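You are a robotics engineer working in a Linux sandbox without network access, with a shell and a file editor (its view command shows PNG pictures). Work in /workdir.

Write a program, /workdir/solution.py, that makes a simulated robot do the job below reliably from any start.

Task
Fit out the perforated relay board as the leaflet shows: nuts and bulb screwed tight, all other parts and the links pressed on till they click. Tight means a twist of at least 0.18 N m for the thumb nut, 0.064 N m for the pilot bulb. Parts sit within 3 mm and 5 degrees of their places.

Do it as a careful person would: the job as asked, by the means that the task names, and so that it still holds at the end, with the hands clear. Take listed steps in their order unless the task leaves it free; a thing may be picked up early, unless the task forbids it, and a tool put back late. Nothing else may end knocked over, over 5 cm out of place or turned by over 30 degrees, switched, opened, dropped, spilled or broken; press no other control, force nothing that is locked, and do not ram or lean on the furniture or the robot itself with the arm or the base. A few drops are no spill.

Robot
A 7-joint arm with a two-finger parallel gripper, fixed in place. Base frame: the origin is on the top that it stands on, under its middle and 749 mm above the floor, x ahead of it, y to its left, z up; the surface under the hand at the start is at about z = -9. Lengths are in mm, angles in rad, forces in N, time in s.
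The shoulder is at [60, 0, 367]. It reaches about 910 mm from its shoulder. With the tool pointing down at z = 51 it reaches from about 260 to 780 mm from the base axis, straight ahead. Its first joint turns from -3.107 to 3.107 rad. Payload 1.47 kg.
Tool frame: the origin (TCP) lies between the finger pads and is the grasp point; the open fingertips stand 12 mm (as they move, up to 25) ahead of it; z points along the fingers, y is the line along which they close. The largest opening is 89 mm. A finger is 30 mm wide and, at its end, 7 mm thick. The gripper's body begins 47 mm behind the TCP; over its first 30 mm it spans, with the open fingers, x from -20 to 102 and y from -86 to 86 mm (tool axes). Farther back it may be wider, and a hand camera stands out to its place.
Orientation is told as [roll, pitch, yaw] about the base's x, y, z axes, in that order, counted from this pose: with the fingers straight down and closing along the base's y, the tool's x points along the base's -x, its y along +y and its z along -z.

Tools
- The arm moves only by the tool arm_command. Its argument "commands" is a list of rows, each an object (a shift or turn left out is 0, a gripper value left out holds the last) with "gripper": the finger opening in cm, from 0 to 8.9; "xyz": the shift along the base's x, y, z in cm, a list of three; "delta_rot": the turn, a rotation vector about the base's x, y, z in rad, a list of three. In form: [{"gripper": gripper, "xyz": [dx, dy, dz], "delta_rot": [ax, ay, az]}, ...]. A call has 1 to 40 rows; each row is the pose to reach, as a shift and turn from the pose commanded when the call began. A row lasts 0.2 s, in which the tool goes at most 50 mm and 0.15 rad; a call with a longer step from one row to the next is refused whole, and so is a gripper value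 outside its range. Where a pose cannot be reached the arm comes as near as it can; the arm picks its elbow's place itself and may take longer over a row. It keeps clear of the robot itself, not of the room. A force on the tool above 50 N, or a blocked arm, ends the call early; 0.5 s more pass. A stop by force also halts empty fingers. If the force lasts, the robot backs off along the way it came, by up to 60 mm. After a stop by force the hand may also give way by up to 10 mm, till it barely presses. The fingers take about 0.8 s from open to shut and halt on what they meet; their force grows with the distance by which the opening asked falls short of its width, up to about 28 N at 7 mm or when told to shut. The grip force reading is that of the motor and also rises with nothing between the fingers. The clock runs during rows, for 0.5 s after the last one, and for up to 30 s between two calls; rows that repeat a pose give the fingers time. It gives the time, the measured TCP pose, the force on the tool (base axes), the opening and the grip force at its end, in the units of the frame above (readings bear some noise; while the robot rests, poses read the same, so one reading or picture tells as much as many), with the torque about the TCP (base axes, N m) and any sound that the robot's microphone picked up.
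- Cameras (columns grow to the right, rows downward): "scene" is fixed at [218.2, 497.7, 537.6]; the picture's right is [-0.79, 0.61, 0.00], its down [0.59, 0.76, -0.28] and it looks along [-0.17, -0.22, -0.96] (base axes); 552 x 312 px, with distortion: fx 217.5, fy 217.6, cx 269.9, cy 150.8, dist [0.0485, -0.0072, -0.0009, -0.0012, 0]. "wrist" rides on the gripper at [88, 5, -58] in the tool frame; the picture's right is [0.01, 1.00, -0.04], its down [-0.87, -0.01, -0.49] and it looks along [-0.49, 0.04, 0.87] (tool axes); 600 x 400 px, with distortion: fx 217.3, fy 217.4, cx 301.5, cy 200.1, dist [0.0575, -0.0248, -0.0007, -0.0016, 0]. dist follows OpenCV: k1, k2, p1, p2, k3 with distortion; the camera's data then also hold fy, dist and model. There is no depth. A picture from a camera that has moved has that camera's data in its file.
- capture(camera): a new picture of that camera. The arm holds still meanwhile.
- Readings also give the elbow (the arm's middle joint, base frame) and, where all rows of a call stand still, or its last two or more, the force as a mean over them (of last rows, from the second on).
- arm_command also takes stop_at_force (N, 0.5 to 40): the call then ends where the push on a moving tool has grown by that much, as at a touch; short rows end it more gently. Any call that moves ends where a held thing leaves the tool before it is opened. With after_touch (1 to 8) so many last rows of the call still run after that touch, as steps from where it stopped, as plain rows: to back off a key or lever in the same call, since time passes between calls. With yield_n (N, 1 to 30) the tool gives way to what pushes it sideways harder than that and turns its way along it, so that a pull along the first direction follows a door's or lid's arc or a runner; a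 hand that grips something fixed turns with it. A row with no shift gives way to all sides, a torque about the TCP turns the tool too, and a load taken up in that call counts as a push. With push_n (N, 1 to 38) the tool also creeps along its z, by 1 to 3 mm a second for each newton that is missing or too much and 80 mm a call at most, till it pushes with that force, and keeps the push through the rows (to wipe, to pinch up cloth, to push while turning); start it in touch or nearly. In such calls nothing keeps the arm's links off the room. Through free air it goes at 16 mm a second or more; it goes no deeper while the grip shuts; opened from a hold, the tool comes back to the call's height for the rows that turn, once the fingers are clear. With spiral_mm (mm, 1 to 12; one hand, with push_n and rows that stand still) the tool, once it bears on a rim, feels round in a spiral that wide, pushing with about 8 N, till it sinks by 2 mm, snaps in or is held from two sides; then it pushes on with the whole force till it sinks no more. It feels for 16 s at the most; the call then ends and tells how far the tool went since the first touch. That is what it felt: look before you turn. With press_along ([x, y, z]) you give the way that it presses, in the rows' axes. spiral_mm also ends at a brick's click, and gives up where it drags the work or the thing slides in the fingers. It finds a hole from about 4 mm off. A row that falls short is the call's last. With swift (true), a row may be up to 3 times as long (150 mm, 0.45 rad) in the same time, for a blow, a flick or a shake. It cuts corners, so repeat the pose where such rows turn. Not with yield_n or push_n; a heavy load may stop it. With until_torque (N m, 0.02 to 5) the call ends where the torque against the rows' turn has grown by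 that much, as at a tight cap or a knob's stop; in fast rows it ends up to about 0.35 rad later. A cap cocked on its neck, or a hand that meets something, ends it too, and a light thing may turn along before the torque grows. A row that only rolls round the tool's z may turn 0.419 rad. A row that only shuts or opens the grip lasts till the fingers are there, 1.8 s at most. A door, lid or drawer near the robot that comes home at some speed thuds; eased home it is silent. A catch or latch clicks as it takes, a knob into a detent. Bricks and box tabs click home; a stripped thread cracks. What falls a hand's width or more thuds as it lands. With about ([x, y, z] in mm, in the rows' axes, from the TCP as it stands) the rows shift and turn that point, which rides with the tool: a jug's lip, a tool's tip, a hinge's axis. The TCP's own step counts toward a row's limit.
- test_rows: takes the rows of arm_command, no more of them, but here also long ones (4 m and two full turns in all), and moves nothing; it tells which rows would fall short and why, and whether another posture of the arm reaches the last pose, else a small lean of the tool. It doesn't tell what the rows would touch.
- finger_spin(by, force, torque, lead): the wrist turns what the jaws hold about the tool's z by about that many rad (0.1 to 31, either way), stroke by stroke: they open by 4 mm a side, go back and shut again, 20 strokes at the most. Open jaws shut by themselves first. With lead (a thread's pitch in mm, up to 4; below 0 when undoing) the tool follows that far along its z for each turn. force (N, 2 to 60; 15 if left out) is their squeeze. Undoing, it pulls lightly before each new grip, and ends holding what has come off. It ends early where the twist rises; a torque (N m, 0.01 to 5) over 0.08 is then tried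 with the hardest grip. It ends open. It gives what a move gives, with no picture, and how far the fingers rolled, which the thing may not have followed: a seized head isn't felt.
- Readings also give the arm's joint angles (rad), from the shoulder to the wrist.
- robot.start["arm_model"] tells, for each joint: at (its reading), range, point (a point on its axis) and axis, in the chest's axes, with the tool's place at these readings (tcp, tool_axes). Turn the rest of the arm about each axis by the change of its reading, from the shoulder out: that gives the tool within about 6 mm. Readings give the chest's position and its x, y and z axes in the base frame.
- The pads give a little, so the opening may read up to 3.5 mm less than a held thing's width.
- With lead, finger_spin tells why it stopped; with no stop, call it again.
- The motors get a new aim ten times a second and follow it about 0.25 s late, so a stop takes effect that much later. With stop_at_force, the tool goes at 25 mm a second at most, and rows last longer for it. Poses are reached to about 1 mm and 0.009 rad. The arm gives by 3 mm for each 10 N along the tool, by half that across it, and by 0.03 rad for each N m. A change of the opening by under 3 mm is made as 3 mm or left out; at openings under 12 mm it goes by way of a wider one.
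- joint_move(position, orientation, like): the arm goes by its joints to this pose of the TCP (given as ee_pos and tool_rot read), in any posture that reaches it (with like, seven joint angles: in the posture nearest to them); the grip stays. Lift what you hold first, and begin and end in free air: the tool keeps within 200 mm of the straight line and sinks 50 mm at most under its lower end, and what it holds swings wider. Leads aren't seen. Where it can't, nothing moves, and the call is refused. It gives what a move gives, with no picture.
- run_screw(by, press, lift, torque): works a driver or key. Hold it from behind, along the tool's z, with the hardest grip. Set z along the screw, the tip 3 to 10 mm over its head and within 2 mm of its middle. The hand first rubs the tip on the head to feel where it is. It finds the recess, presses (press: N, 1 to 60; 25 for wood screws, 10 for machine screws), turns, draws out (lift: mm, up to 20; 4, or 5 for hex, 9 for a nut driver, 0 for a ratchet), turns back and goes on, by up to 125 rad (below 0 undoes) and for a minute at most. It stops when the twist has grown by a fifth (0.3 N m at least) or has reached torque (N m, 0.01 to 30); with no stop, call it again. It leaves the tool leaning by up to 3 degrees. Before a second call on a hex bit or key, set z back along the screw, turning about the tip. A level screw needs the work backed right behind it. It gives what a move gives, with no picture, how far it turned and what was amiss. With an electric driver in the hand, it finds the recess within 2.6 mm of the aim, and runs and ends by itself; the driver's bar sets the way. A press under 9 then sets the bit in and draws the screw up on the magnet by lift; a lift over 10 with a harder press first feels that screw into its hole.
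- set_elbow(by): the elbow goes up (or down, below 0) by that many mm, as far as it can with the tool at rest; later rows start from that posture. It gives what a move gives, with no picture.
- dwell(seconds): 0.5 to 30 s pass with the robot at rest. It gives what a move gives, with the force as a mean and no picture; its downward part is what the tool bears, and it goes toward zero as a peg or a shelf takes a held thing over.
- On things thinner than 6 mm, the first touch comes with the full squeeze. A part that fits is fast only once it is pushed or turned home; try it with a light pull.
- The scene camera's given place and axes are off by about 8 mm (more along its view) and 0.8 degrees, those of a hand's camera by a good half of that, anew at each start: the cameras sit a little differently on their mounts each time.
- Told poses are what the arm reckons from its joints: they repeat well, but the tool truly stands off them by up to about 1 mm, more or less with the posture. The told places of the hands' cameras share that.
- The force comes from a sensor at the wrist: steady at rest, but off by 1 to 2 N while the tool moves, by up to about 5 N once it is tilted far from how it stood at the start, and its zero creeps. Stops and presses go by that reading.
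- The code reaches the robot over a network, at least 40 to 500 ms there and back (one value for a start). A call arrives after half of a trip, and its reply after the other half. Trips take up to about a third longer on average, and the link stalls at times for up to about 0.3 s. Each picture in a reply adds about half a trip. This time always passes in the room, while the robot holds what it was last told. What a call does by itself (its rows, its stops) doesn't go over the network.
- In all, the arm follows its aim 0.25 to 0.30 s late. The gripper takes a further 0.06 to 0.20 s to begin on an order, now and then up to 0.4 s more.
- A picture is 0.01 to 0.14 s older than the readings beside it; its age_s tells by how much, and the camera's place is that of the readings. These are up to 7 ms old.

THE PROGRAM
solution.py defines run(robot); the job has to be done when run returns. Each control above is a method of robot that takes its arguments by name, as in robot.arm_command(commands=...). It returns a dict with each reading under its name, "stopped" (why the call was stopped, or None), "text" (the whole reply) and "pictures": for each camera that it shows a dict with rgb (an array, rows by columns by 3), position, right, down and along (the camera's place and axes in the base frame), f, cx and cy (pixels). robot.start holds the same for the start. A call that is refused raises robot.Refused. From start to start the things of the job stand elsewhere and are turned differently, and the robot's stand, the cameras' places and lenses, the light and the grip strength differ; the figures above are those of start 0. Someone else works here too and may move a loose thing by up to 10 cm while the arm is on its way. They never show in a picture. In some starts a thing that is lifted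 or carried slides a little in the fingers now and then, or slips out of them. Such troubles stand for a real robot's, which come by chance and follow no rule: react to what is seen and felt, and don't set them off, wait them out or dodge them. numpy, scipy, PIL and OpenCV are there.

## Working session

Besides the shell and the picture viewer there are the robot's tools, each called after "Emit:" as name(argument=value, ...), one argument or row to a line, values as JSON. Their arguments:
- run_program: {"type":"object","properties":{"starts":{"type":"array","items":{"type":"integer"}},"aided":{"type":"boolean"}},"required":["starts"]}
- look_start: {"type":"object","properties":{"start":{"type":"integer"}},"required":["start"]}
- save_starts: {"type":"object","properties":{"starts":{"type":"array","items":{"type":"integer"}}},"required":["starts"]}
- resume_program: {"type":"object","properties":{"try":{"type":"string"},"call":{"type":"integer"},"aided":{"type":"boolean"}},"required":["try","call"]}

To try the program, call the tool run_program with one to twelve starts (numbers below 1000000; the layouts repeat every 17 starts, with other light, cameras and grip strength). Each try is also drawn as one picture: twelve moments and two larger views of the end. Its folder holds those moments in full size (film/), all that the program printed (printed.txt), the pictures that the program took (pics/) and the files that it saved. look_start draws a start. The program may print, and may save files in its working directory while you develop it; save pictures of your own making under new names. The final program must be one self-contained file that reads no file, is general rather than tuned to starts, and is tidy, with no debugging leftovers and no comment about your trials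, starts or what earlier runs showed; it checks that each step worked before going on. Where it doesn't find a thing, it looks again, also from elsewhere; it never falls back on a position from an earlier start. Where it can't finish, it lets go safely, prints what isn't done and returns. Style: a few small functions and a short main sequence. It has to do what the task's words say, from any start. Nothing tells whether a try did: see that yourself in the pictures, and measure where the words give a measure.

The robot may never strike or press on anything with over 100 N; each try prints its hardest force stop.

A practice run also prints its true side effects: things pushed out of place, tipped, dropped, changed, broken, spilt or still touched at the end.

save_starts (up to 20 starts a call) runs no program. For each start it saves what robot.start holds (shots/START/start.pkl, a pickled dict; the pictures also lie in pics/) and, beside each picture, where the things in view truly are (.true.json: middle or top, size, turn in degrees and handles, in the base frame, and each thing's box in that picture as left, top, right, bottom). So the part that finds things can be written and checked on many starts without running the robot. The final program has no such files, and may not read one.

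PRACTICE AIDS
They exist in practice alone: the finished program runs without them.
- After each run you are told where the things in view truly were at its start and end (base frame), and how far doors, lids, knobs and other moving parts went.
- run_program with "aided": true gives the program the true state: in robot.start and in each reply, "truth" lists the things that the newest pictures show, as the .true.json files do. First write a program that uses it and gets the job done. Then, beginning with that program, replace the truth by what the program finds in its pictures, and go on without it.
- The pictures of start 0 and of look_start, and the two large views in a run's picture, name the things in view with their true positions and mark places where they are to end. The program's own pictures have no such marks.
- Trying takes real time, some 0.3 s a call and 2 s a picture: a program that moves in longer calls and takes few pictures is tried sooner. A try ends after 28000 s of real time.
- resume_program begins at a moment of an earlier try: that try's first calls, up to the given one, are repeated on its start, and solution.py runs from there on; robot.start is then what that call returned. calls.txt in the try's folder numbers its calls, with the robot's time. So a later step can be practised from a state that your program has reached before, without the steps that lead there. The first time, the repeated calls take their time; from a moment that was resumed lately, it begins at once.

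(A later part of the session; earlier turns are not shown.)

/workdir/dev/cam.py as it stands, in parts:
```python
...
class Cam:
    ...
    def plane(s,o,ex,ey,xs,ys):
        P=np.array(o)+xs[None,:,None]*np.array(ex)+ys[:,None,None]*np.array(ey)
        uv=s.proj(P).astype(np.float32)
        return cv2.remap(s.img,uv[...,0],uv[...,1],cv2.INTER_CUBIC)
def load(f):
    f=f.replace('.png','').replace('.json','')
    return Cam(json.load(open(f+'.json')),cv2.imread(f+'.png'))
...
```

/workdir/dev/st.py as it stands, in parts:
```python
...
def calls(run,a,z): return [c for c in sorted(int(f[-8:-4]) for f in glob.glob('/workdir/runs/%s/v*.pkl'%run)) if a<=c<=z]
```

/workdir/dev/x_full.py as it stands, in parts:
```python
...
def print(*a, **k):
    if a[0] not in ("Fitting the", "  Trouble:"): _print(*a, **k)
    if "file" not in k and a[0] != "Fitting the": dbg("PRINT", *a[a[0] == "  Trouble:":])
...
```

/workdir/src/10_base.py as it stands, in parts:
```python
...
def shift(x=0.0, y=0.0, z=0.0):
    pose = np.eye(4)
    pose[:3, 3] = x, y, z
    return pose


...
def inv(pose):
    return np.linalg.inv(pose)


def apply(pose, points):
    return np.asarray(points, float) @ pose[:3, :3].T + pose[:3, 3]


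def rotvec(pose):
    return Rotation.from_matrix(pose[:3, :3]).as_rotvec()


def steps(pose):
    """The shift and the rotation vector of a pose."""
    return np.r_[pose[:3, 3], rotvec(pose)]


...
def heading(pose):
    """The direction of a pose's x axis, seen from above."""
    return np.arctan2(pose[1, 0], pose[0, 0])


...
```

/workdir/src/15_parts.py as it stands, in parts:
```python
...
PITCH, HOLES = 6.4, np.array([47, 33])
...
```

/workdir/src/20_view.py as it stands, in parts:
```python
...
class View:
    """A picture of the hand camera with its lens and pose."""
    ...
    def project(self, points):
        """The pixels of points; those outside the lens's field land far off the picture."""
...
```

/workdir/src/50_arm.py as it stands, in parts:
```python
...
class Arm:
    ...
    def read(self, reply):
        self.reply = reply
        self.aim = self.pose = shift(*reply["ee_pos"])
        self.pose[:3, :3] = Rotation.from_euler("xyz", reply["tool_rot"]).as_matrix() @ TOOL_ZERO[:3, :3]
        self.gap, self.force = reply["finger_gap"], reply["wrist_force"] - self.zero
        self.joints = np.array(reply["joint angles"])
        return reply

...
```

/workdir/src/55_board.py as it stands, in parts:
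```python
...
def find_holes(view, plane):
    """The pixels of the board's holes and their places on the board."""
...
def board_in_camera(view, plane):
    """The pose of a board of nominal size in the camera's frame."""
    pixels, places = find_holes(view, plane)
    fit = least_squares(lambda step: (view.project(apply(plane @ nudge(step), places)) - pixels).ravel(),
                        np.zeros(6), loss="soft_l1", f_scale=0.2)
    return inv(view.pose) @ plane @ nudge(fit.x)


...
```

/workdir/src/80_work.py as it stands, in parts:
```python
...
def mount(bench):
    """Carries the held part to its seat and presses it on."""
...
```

```bash
cd /workdir && cat dev/st.py && cat dev/x_setup.py && cat dev/build.sh && cat dev/sub.py
```

```text
# exec this: bench(run, call) rebuilds a Bench from a saved state
import pickle,os,numpy as np,sys,glob,re,time
exec(open('/workdir/dev/mock.py').read().split("os.makedirs")[0])
exec(''.join(open(f).read() for f in sorted(glob.glob('/workdir/'+os.environ.get('SRC','src')+'/*.py'))))
np.set_printoptions(precision=2,suppress=True,linewidth=200)
def states(run): return [(int(c),n) for n,c in re.findall(r'===== (.*) call (\d+)',open('/workdir/runs/%s/log.txt'%run).read())]
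def bench_at(run,call):
    s=pickle.load(open('/workdir/runs/%s/state%04d.pkl'%(run,call),'rb')); arm=Arm(Robot(0)); arm.mount=s['mount']
    b=Bench(arm,s['board'],s['size'],s['tint'])
    for p,d in zip(b.parts,s['parts']): p.__dict__.update(d)
    if 'leaflet' in s: b.leaflet=[Solid('white',c) for c in s['leaflet'][0]],s['leaflet'][1]
    else: b.leaflet=leaflet(-227,210,195),b.table
    b.by={p.name:p for p in b.parts}; return b
def view_at(b,run,call):
    d=pickle.load(open('/workdir/runs/%s/v%04d.pkl'%(run,call),'rb')); p=dict(d['picture']); p['rgb']=cv2.imdecode(p['rgb'],-1)
    v=View(p,d['tool'],d['gap'],b.arm.mount); v.truth=d['truth']; v.call=call; read_hues(*(v,b.board.pose,b.size,b.tint,[(b.parts[0].solids,b.parts[0].pose)]*bool(b.parts[0].done))[:read_hues.__code__.co_argcount]); return v
def calls(run,a,z): return [c for c in sorted(int(f[-8:-4]) for f in glob.glob('/workdir/runs/%s/v*.pkl'%run)) if a<=c<=z]
# ---- dev: set-up only
_cal = calibrate
def calibrate(views, plane, height):
    r = _cal(views, plane, height); _pk.dump((plane, height, r), open("cal.pkl", "wb")); return r
def run(robot):
    arm = Arm(robot); board, size, tint = find_board(arm, 390)
    print(board[:3, 3], np.degrees(heading(board)), size, steps(arm.mount) * [1, 1, 1, 57, 57, 57])
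cd /workdir && cat src/*.py dev/hook.py dev/x_full.py "$@" > solution.py && python3 -m pyflakes solution.py 2>/dev/null; python3 -c "import solution"
def sub(f,a,b,n=1):
    s=open(f).read(); assert s.count(a)>=1,(f,a); open(f,'w').write(s.replace(a,b) if n==0 else s.replace(a,b,n))
def cut(f,a,b,new):
    "replace from a up to (not including) b; b None = to the end"
    s=open(f).read(); i=s.index(a); j=len(s) if b is None else s.index(b,i+1); open(f,'w').write(s[:i]+new+s[j:])
P,A,B,L,W,F,V,M,D=('src/%s.py'%n for n in '15_parts 50_arm 60_bench 70_plan 80_work 37_find 20_view 30_fit 55_board'.split())
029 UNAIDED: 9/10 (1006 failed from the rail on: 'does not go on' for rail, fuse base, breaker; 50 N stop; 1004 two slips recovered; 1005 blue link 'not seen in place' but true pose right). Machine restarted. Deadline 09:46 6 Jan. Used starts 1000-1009
```

```bash
cd /workdir && export OMP_NUM_THREADS=1 OPENBLAS_NUM_THREADS=1 && cat > tmp/c1.py <<'E'
exec(open('dev/st.py').read())
run='030_start1006'
plane,height,(board,size,mount)=pickle.load(open('runs/%s/cal.pkl'%run,'rb'))
print('plane',plane[:3,3],np.degrees(heading(plane)),'h',height)
print('board',board[:3,3],np.degrees(heading(board)),size,steps(mount)*[1,1,1,57,57,57])
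for r in ('023_start88','024_start105','026_start122'):
    c=sorted(glob.glob('runs/%s/state*.pkl'%r))[0]; s=pickle.load(open(c,'rb'))
    print(r,s['board'][:3,3],np.degrees(heading(s['board'])),s['size'],steps(s['mount'])*[1,1,1,57,57,57])
def raw(run,call):
    d=pickle.load(open('/workdir/runs/%s/v%04d.pkl'%(run,call),'rb')); p=dict(d['picture']); p['rgb']=cv2.imdecode(p['rgb'],-1)
    return View(p,d['tool'],d['gap'],np.eye(4))
vs=[raw(run,c) for c in calls(run,0,30)]
for v in vs[3:]:
    px,pl=find_holes(v,plane); b=v.pose@board_in_camera(v,plane)
    print(len(px),pl.min(0)/PITCH,pl.max(0)/PITCH,b[:3,3],np.degrees(rotvec(b)))
ims=[v.rgb.astype(np.uint8) for v in vs]+[vs[0].rgb.astype(np.uint8)*0]
cv2.imwrite('tmp/a.png',np.vstack([np.hstack(ims[i:i+3]) for i in (0,3,6)])[:,:,::-1])
E
python3 tmp/c1.py; cat src/20_view.py | head -80; cat runs/029_start1006/printed.txt | head -40
```

```text
plane [264. 212.   5.] -57.95998963713544 h 8.141360134997853
board [226.35 255.69   8.01] -60.04146715040944 0.9853239621896018 [ 1.54  2.92  7.32 -0.49  0.41 -0.07]
023_start88 [225.15 255.19   7.71] -59.88071718656836 0.9832914527719301 [ 0.71 -0.76 10.81  0.06 -0.37  0.34]
024_start105 [225.14 255.61   7.65] -59.96001596103645 0.9867934998806802 [ 1.31 -1.86  1.67 -0.27 -0.01 -0.1 ]
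026_start122 [224.72 255.58   7.79] -59.904411819173106 0.9888456344559534 [ 4.33 -0.53 -1.62 -0.35 -0.46  0.1 ]
1257 [-22. -16.   0.] [23. 16.  0.] [229.9  252.63  11.38] [  0.05  -0.68 -60.1 ]
1199 [-23. -16.   0.] [21. 16.  0.] [237.99 247.35  10.2 ] [  0.67  -0.43 -60.3 ]
1324 [-20. -16.   0.] [23. 16.  0.] [228.33 264.03   8.34] [  0.74   0.08 -60.38]
1375 [-20. -16.   0.] [23. 16.  0.] [220.92 260.65  12.79] [  0.12   0.54 -60.1 ]
730 [ -5. -16.   0.] [23. 16.  0.] [219.69 257.61  11.07] [ -0.24   0.47 -60.29]


# ---------------------------------------------------------------- pictures

@lru_cache(8)
def pixel_rays(size, focal, centre, dist):
    """For each pixel, its point at a depth of 1 in the camera's frame."""
    pixels = grid(*map(range, size)).swapaxes(0, 1)
    flat = cv2.undistortPoints(((pixels - centre) / focal).reshape(-1, 1, 2), np.eye(3), dist)
    return np.insert(flat.reshape(pixels.shape), 2, 1, 2).astype(np.float32)


class View:
    """A picture of the hand camera with its lens and pose."""

    def __init__(self, picture, tool=None, gap=None, mount=np.eye(4)):
        self.told = shift(*picture["position"])
        axes = np.array([picture["right"], picture["down"], picture["along"]]).T
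        self.told[:3, :3] = Rotation.from_matrix(axes).as_matrix()
        self.pose, self.tool, self.gap = self.told @ mount, tool, gap
        self.focal = np.array([picture["f"], picture.get("fy", picture["f"])])
        self.centre = np.array([picture["cx"], picture["cy"]])
        self.dist = np.array(picture.get("dist", np.zeros(5)), float)
        self.rgb = np.asarray(picture["rgb"], np.uint8)
        self.size = self.rgb.shape[1::-1]
        self.rays = pixel_rays(self.size, *map(tuple, (self.focal, self.centre, self.dist)))
        self.hues = self.least_misfit = None

    @cached_property
    def fingers(self):
        """The depth of the fingers, drawn a little large, at each pixel."""
        half = [box("black", *spans + [(-1, 5.5 if k else 1.5), (-0.7, 2), (0, 1.5)]) for k, spans in enumerate(hand(self.gap)[:5])]
        return depth_of(self, [(half, self.tool @ np.diag([1, side, 1, 1])) for side in SIDES])

    def project(self, points):
        """The pixels of points; those outside the lens's field land far off the picture."""
        local = (points - self.pose[:3, 3]) @ self.pose[:3, :3]
        x, y = np.moveaxis(local[..., :2] / np.maximum(local[..., 2:], 1.0), -1, 0)
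        k1, k2, p1, p2, k3 = self.dist
        r = np.minimum(x * x + y * y, 1.1 * np.sum((self.centre / self.focal) ** 2))
        gain = 1 + r * (k1 + r * (k2 + r * k3)) + np.clip(2 * (p1 * y + p2 * x), -0.1, 0.1)
        return np.stack([x * gain + p2 * r, y * gain + p1 * r], -1) * self.focal + self.centre

    def sample(self, image, points, fine=1, beyond=np.nan):
        """What an image of this view holds at a grid of points, made that many times finer."""
        pixels = cv2.resize(np.float32(np.clip(self.project(points), -9999, 9999)), None, fx=fine, fy=fine)
        return cv2.remap(image, pixels, None, cv2.INTER_LINEAR, borderValue=(beyond,) * 4)


def smooth(image, sigma):
    return cv2.GaussianBlur(np.asarray(image, np.float32), (0, 0), sigma).reshape(image.shape)


def spread(image, known, sigma):
    """The image made up from its known pixels alone, near ones first."""
    both = np.dstack([image * known[..., None], known])
    both = smooth(both, sigma) + 0.01 * smooth(both, 3 * sigma) + 1e-5 * both.mean((0, 1)) + 1e-20
    return both[..., :-1] / both[..., -1:]


def frame_of(view, solids, pose, margin):
    """The corners of the picture's part that holds the solids."""
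    pixels = view.project(apply(pose, corners_of(solids)))
    return np.clip([pixels.min(0) - margin, pixels.max(0) + margin + 1], 0, view.size).astype(int)


def window(frame):
    return np.s_[frame[0][1]:frame[1][1], frame[0][0]:frame[1][0]]


def draw(view, solids, pose, frame, fine=1):
    """The depth, colour number and normal of the solids in a frame of the view, at fine samples a pixel."""
    camera = inv(pose) @ view.pose
    rays = cv2.resize(view.rays[window(frame)], None, fx=fine, fy=fine) @ camera[:3, :3].T
    depth, colours, normals = np.full(rays.shape[:2], np.inf), np.full(rays.shape[:2], -1), np.zeros(rays.shape, np.float32)
    for solid in solids:
        patch = window((np.clip(frame_of(view, [solid], pose, 3), *frame) - frame[0]) * fine)
        length, normal = solid.hit(camera[:3, 3], rays[patch])
        nearer = length < depth[patch]
        depth[patch][nearer], normals[patch][nearer] = length[nearer], normal[nearer]
Fitting the rail
  Trouble: it does not go on
Fitting the rail
  Trouble: it does not go on
Fitting the rail
  Trouble: it is not in the fingers as it should be
Fitting the rail
  Trouble: it is not in the fingers as it should be
Fitting the rail
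Fitting the rail
  Trouble: it is not seen in its place
Fitting the rail
  Trouble: it has moved
Fitting the rail
  Trouble: it has moved
Fitting the rail
  Trouble: it has moved
Fitting the rail
  Trouble: it is not to be found
Fitting the fuse base
  Trouble: it does not go on
Fitting the fuse base
  Trouble: it does not go on
Fitting the fuse base
  Trouble: it is not seen in its place
Fitting the fuse base
  Trouble: it is not seen in its place
Fitting the fuse base
  Trouble: it does not go down
Fitting the fuse base
  Trouble: it does not go on
Fitting the fuse base
  Trouble: it is not seen in its place
Fitting the fuse base
  Trouble: it is not seen in its place
Fitting the fuse base
  Trouble: there is no way to hold it
Fitting the fuse base
  Trouble: there is no way to hold it
Fitting the breaker
```

View /workdir/tmp/a.png

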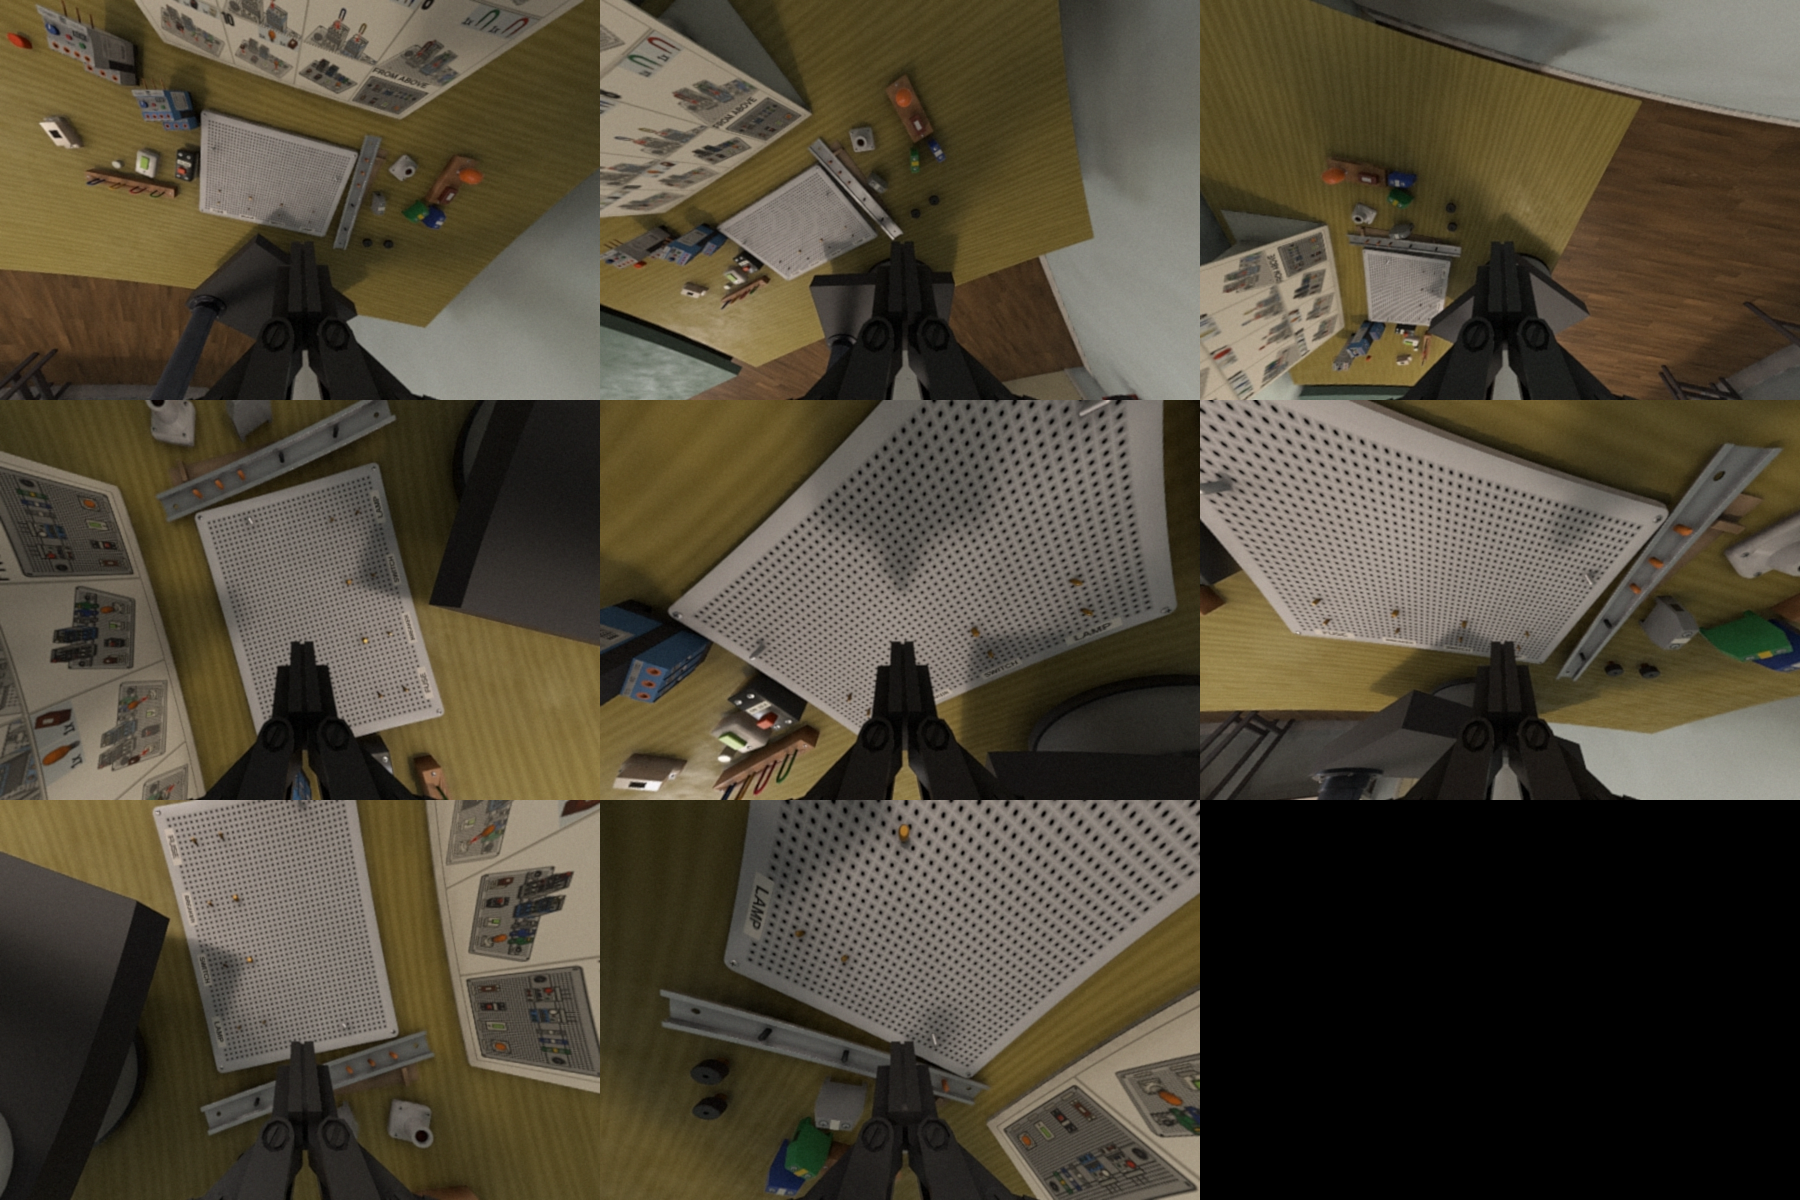

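```bash
cd /workdir && ls runs/029_start1006 runs/029_start1006/pics | head -20; head -c 1500 runs/029_start1006/calls.txt; wc runs/029_start1006/calls.txt; cat runs/029_start1006/printed.txt | tail -32
```

```text
runs/029_start1006:
calls.txt
film.png
printed.txt
solution.py
1 1.5 s arm_command
2 4.1 s joint_move
3 4.3 s capture
4 6.3 s joint_move
5 6.6 s capture
6 9.3 s joint_move
7 9.6 s capture
8 13.3 s joint_move
9 15.8 s joint_move
10 16.0 s capture
11 18.8 s joint_move
12 20.1 s arm_command
13 20.3 s capture
14 21.4 s arm_command
15 23.6 s joint_move
16 23.8 s capture
17 27.4 s joint_move
18 27.6 s capture
19 29.6 s joint_move
20 30.9 s arm_command
21 31.1 s capture
22 32.2 s arm_command
23 35.5 s joint_move
24 37.5 s arm_command
25 44.2 s arm_command
26 45.6 s arm_command
27 47.1 s joint_move
28 49.1 s arm_command
29 55.8 s arm_command
30 58.6 s arm_command
31 60.4 s joint_move
32 60.6 s capture
33 62.1 s joint_move
34 62.3 s capture
35 63.9 s joint_move
36 64.1 s capture
37 65.7 s joint_move
38 65.9 s capture
39 69.2 s joint_move
40 69.4 s capture
41 70.8 s joint_move
42 71.0 s capture
43 73.2 s joint_move
44 73.4 s capture
45 75.3 s joint_move
46 76.9 s joint_move
47 77.1 s capture
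48 79.2 s joint_move
49 79.4 s capture
50 80.6 s arm_command
51 81.9 s joint_move
52 83.1 s arm_command
53 83.3 s capture
54 85.8 s joint_move
55 87.5 s joint_move
56 87.7 s capture
57 90.6 s joint_move
58 93.7 s joint_move
59 94.0 s capture
60 95.5 s joint_move
61 95.7 s capture
62 97.3 s joint_move
63 97.5 s capture
64 99.2 s joint_move
65 99.5 s capture
66 103.2 s joint_move
67 103.4 s capture
68 105.2 s joint_move
69 105.4 s capture
70 107.4 s joint_move
71 107.6 s capture
72 109.2 s joint_move
73 109.4 s capture
74 141.6 s joint_move
75 141.8 s capture
76 2929 11716 70355 runs/029_start1006/calls.txt
  Trouble: it is not seen in its place
Fitting the fuse base
  Trouble: it is not seen in its place
Fitting the fuse base
  Trouble: there is no way to hold it
Fitting the fuse base
  Trouble: there is no way to hold it
Fitting the breaker
  Trouble: it does not go on
Fitting the breaker
  Trouble: it does not go on
Fitting the breaker
  Trouble: it does not go on
Fitting the breaker
  Trouble: it does not go on
Fitting the breaker
  Trouble: it does not go on
Fitting the breaker
  Trouble: it does not go on
Fitting the breaker
  Trouble: it does not go on
Fitting the breaker
  Trouble: it does not go on
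Fitting the breaker
  Trouble: it does not go on
Fitting the breaker
  Trouble: it does not go on
Fitting the switch
Fitting the lampholder
Fitting the bulb
  Trouble: it is not seen in its place
Not done: rail, left nut, right nut, grey relay, blue relay, grey block, blue block, green block, red cover, white cover, blue link, yellow link, red link, green link, fuse base, breaker, fuse carrierls: cannot access 'runs/029_start1006/pics': No such file or directory
```

```bash
cd /workdir && export OMP_NUM_THREADS=1 OPENBLAS_NUM_THREADS=1 && cat >> tmp/c1.py <<'E'
print(vs[0].focal,vs[0].centre,vs[0].dist)
for v in vs[3:]:
    px,pl=find_holes(v,plane); b=board_in_camera(v,plane)
    r=v.project(apply(v.pose@b,pl))-px
    sized=shift(*b[:3,3]*(size-1))@b
    e=inv(board)@v.told@mount@sized
    print(np.sqrt((r**2).mean()),e[:3,3],np.degrees(rotvec(e)))
E
python3 tmp/c1.py | tail -6; head -31 runs/030_start1006/calls.txt | tr '\n' ' '; cat runs/030_start1006/log.txt | cut -c1-200 | tail -22; cat dev/x_full.py
```

```text
[189.3 189.3] [297.8 195.8] [ 0.04  0.01 -0.   -0.    0.  ]
0.06937790725158569 [-0.84  0.03  0.08] [0.   0.04 0.02]
0.08676563946142289 [11.44 -0.14 -0.21] [ 0.06 -0.02 -0.01]
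0.1204579409104616 [-0.87  0.23 -0.26] [ 0.07  0.03 -0.02]
0.054956754685948295 [-0.13 -0.23  0.19] [ 0.04 -0.07  0.02]
0.10886743237355975 [ 0.56  0.11 -0.09] [0.02 0.03 0.  ]
1 1.5 s arm_command 2 4.1 s joint_move 3 4.3 s capture 4 6.3 s joint_move 5 6.6 s capture 6 9.3 s joint_move 7 9.6 s capture 8 13.4 s joint_move 9 15.8 s joint_move 10 16.0 s capture 11 18.9 s joint_move 12 20.1 s arm_command 13 20.4 s capture 14 21.5 s arm_command 15 24.4 s joint_move 16 24.7 s capture 17 28.3 s joint_move 18 28.5 s capture 19 30.5 s joint_move 20 31.8 s arm_command 21 32.0 s capture 22 33.1 s arm_command 23 36.4 s joint_move 24 38.4 s arm_command 25 45.1 s arm_command 26 46.5 s arm_command 27 48.0 s joint_move 28 50.1 s arm_command 29 56.6 s arm_command 8 11 13.4 joint_m position=[432.26 39.23 158.08] orientation=[0.22 0.07 2.08] like=[ 0.24 0.12 -0.07 2.42 -0.19 0.79 1.38] -> [432.4 38.7 158.7] [0.218 0.075 2.08] F [-0.2 0.1 0.2] [-0.01 -0.04 0.01] 
9 13 15.8 joint_m position=[243.89 283.16 158.08] orientation=[0. 0.45 1.85] like=[ 1.28 0.13 -0.12 2.41 -0.32 0.97 2.68] -> [243.4 283.1 158.5] [0.002 0.449 1.845] F [-0.1 0.1 0.0] [-0.01 -0.01 0.0] 
10 capture 
11 15 18.9 joint_m position=[226.86 271.34 91.78] orientation=[ 0. -0. 3.06] like=[ 1.02 0.11 -0. 2.79 -0. 0.24 1.1 ] -> [227.0 270.6 92.4] [-0.002 0.002 3.059] F [-0.4 0.0 -0.3] [-0.01 -0.06 0.0] g 0
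12 16 20.1 arm_com n2 [ 0. 0. -6.8] [-0. 0. -0.] g-1 stop_at_force=10 -> [226.9 270.6 85.9] [-0.002 0.001 3.058] F [-0.2 0.5 0.0] [-0.07 -0.03 -0.01] g 0.0 22.4 J [1.0 0.1 0.0 2.8 -0.0 0.2 1.1] |  | 
13 capture 
14 18 21.5 arm_com n1 [ 0. -0. 7.1] [-0. 0. -0.] g-1 -> [227.1 271.0 92.5] [-0.002 0.002 3.059] F [-0.2 0.1 -0.5] [-0.01 -0.03 -0.01] g 0.0 21.7 J [1.0 0.1 0.1 2.8 -0.0 0.2 1.1] |  | 
15 19 24.4 joint_m position=[284.59 233.39 121.27] orientation=[ 0. -0.25 -2.34] like=[ 0.8 0.13 -0. 2.55 -0. 0.71 -0. ] -> [284.6 232.8 121.3] [-0.002 -0.249 -2.337] F [-0.1 0.1 -0.1] [-0.01 -0.01 0.
16 capture 
17 22 28.3 joint_m position=[288.23 142.14 158.08] orientation=[ 0. 0.45 -1.24] like=[ 0.15 -0.28 0.17 2.91 0.83 0.7 -2.29] -> [288.5 142.3 157.5] [-0.003 0.45 -1.239] F [-0.2 -0.2 0.0] [0.02 -0.04 -0
18 capture 
19 24 30.5 joint_m position=[301.14 152.66 91.64] orientation=[ 0. -0. -0.48] like=[ 0.56 0.04 -0. 2.9 -0. 0.21 -2.1 ] -> [300.7 153.5 91.5] [0.0 0.002 -0.48] F [-0.3 0.0 -0.1] [-0.01 -0.05 0.0] g 0.0
20 25 31.8 arm_com n2 [ 0. 0. -6.6] [ 0. 0. -0.] g-1 stop_at_force=10 -> [301.3 152.5 85.3] [-0.002 0.002 -0.48] F [-0.3 0.1 0.0] [-0.02 -0.05 0.0] g 0.0 22.2 J [0.4 0.1 0.1 2.9 -0.0 0.2 -2.1] |  | 
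21 capture 
22 26 33.1 arm_com n1 [0. 0. 1.5] [ 0. 0. -0.] g-1 -> [301.1 152.4 86.0] [-0.002 0.002 -0.478] F [-0.3 0.2 -0.1] [-0.03 -0.05 0.0] g 0.0 22.1 J [0.4 0.1 0.1 2.9 -0.0 0.2 -2.1] |  | 
23 28 36.4 joint_m position=[318.09 163.27 86.45] orientation=[ 0. -0. -2.58] like=[ 0.56 0.11 -0. 2.83 -0. 0.2 -0. ] -> [317.6 163.8 86.6] [-0.002 0.002 -2.577] F [-0.1 -0.3 0.0] [0.04 -0.02 0.0] g 0
24 30 38.4 arm_com n2 [ 0. 0. -26.5] [ 0. 0. -0.] g-1 stop_at_force=10 -> [317.7 162.9 59.9] [0.0 0.0 -2.576] F [-0.3 0.0 0.0] [0.0 -0.05 0.0] g 0.0 22.7 J [0.6 0.2 -0.0 2.8 0.0 0.1 -0.0] |  | 
25 33 45.1 arm_com n40 [ 0. 0. -40.] [ 0. 0. -0.] g-1 stop_at_force=4 -> [318.3 163.4 32.4] [0.0 0.002 -2.576] F [-0.2 0.0 0.0] [0.0 -0.04 0.0] g 0.0 22.1 J [0.6 0.4 0.0 2.8 0.0 -0.0 -0.0] | stopped i
26 34 46.5 arm_com n3 [ 0. -0. 54.] [ 0. 0. -0.] g-1 -> [317.3 162.3 86.6] [-0.002 0.002 -2.576] F [-0.2 -0.2 -0.2] [0.02 -0.04 0.0] g 0.0 22.1 J [0.6 0.1 -0.0 2.8 0.0 0.2 -0.0] |  | 
27 35 48.0 joint_m position=[243.82 281.95 86.36] orientation=[ 0. 0. -2.15] like=[ 0.99 0.17 -0. 2.72 -0. 0.24 0. ] -> [243.9 282.5 86.1] [-0.002 0.0 -2.15] F [0.0 -0.2 0.0] [0.02 -0.02 0.0] g 0.0 21
28 37 50.1 arm_com n2 [ 0. 0. -26.4] [0. 0. 0.] g-1 stop_at_force=10 -> [243.3 281.9 60.0] [0.0 0.0 -2.15] F [-0.1 -0.1 0.1] [0.02 -0.02 0.0] g 0.0 22.1 J [1.0 0.3 0.0 2.7 -0.0 0.2 0.0] |  | 
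29 40 56.6 arm_com n40 [ 0. 0. -40.] [0. 0. 0.] g-1 stop_at_force=4 -> [243.8 282.6 32.6] [0.0 0.0 -2.15] F [-0.2 0.0 1.1] [0.04 -0.09 0.0] g 0.0 21.9 J [1.0 0.4 0.0 2.7 -0.0 0.1 0.0] | stopped in row
# ---- dev logging of the full job (truth is only logged, never used)
NM={'rail':'mounting rail','left nut':'thumb nut','right nut':'thumb nut','breaker':'safety breaker','switch':'surface switch','lampholder':'batten lampholder','bulb':'pilot bulb'}
def tn(n): return NM.get(n) or n.replace('relay','overload relay').replace('block','terminal block').replace('link','terminal link').replace('cover','dial cover')
LAST = []; BENCH = []
def f1(a): return "(" + " ".join("%.1f" % x for x in np.ravel(a)) + ")"
def terr(part, pose, frame=None):
    "truth minus pose: shift of the box middle in the frame's axes, yaw, true tilt"
    ts = [t for t in LAST if t["name"] == tn(part.name)]
    if not ts: return "-"
    c = apply(pose, (part.corners.min(0) + part.corners.max(0)) / 2)
    t = min(ts, key=lambda t: norm(t["centre"] - c)); frame = BENCH[0].board.pose if frame is None else frame
    return f1([*((t["centre"] - c) @ frame[:3, :3]), 0 if part.folds > 9 else np.degrees(wrap((np.radians(t["yaw"]) - heading(pose)) * part.folds) / part.folds), t["tilt"]])
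_note0 = _note
def _note(r):
    _note0(r); LAST[:] = r.get("truth") or []
_print = print
def print(*a, **k):
    if a[0] not in ("Fitting the", "  Trouble:"): _print(*a, **k)
    if "file" not in k and a[0] != "Fitting the": dbg("PRINT", *a[a[0] == "  Trouble:":])
def _wrap(owner, name, before=None, after=None):
    f = owner[name] if isinstance(owner, dict) else getattr(owner, name)
    def g(*a, **k):
        if before: before(*a)
        r = f(*a, **k)
        if after: after(r, *a)
        return r
    owner.__setitem__(name, g) if isinstance(owner, dict) else setattr(owner, name, g)
G_ = globals(); Q_ = {}
def _state(b, part):
    dbg("=====", part.name, "call", _N[0])
    _save(b, "fetch " + part.name)
def _off(part):
    e = inv(part.goal) @ min(part.alike(part.pose), key=lambda p: abs(heading(inv(part.goal) @ p))); return f1([*e[:3, 3], *np.degrees(rotvec(e))])
_wrap(Bench, "__init__", after=lambda r, b, *a: (BENCH.append(b), dbg("size", b.size, "f", b.arm.robot.start["pictures"].get("wrist", {}).get("f"))))
_search = search
def search(*a):
    for r in _search(*a):
        Q_.update(s=r[0]); yield r
_wrap(G_, "match", after=lambda r, *a: Q_.update(q=r[0], d=norm((r[1] - a[2])[:3, 3])))
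_wrap(Bench, "settle", after=lambda r, b, part, *a: dbg("refine", part.name, "s%.2f q%.2f d%.1f" % (Q_.get("s", 0), r, Q_["d"]), "terr", terr(part, part.pose), f1(part.pose[:3, 3])))
_wrap(Bench, "refine", after=lambda r, *a: Q_.setdefault("fits", []).append("%.0f:%.0f" % (np.degrees(tilt(r[1])), 100 * r[0])))
def _save(b, what):
    _pk.dump(dict(leaflet=([x.corners for x in b.leaflet[0]], b.leaflet[1]), board=b.board.pose, size=b.size, tint=b.tint, mount=b.arm.mount, parts=[{k: getattr(p, k) for k in ("pose", "rack_pose", "mounted", "strayed", "done")} for p in b.parts]), open("state%04d.pkl" % _N[0], "wb"))
    with open("marks.txt", "a") as f: _print(_N[0], what, file=f)
_wrap(Bench, "examine", before=lambda b, p, *a: (Q_.update(fits=[]), _save(b, "examine " + p.name)), after=lambda r, b, part, *a: dbg("X", "q%.2f" % r[0], "t%.0f" % np.degrees(tilt(r[1])), terr(part, r[1])))
_wrap(Bench, "seek", before=lambda b, p, v, *a: _save(b, "seek%d %s" % (len(v), p.name)), after=lambda r, b, p, *a: r or dbg("NOTFOUND", p.name))
_wrap(G_, "set_down", before=lambda b, t: dbg("SETDOWN"))
_wrap(Bench, "refine_seated", after=lambda r, b, part, *a: dbg("seated", part.name, "q%.2f" % Q_["q"], "off", f1(r), "terr", terr(part, part.pose)))
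_wrap(Bench, "shows", after=lambda r, b, v, part: dbg("shows", part.name, r, "q%.2f d%.1f" % (Q_["q"], Q_["d"]), terr(part, part.pose)))
_wrap(G_, "fetch", before=_state); Q_["q"] = 0
_wrap(G_, "plan", before=lambda *a: Q_.update(t=_tm.process_time()), after=lambda h, b, part, *a: dbg("plan", part.name, h and "w%.0f lean %.0f %.0f o%.0f s%.1f" % (h.width, np.degrees(tilt(h.take @ DOWN)), np.degrees(tilt(h.puts[0] @ DOWN)), norm(h.grasp[:2, 3]), h.slack), *["%.0fs" % t for t in [_tm.process_time() - Q_["t"]] if t > 8]))
_wrap(G_, "slide", after=lambda r, b: dbg("slide %.1f" % r, terr(b.hold.part, b.arm.pose @ inv(b.hold.grasp), b.arm.pose)))
_wrap(G_, "press_on", before=lambda b, p, s: dbg("PRESS_ON", p.name))
def _left(what, arm):
    h = BENCH and BENCH[0].hold
    if h: dbg(what, "%.1f" % (arm.pose - h.puts[0])[2, 3], f1(((arm.pose - h.puts[0])[:3, 3] @ BENCH[0].board.pose[:3, :3])[:2]), "o%d" % arm.owed)
    elif BENCH: dbg(what, "o%d" % arm.owed)
def _after_call(r, arm, control):
    Q_["F"] = np.maximum(Q_.get("F", 0), [arm.force[2], norm(arm.force[:2])])
    for w in re.findall("pop|thud|crack|left the tool|passed its limit at \\d+|blocked|out of reach", r["text"])[:1]: dbg("EVENT", w, _N[0])
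    if "first touch" in r["text"]: _left("spiral " + ("SANK" if "sank" in r["text"] else "OUT"), arm)
    if control == "finger_spin": dbg("spin %.0f" % r.get("fingers rolled", -1), (r["stopped"] or "")[:14])
_wrap(Arm, "call", after=_after_call)
_wrap(Arm, "lower", after=lambda r, arm, *a: _left("t", arm))
_wrap(Arm, "press", before=lambda *a: Q_.update(F=np.zeros(2)), after=lambda r, arm, *a: Q_["F"][0] > 4 and _left("p%.0f/%.0f" % tuple(Q_["F"]), arm))

def _final(r, robot):
    if not robot.start.get("truth"): return
    b = BENCH[0]; res = {}
    nominal = lambda p: p.pose if p is b.board else nominal(p.host) @ shift(*p.seat)
    for x, y in ((-130, 40), (-90, -70), (90, -70), (130, 50)):
        b.look_at(apply(b.board.pose, (x, y, 60)), 0, 45, 45)
        for p in b.parts:
            e = terr(p, nominal(p))
            if e != "-" and not ("nut" in p.name and abs(float(e[1:].split()[0])) > 200): res[p.name] = e
    dbg("===== FINAL", *("%s%s" % ("".join(w[:3] for w in p.name.split()), res.get(p.name, "-")) for p in b.parts))
_wrap(G_, "run", after=lambda *a: attempt(_final, *a))
_wrap(G_, "drag", before=lambda b, p: dbg("DRAG"))
```

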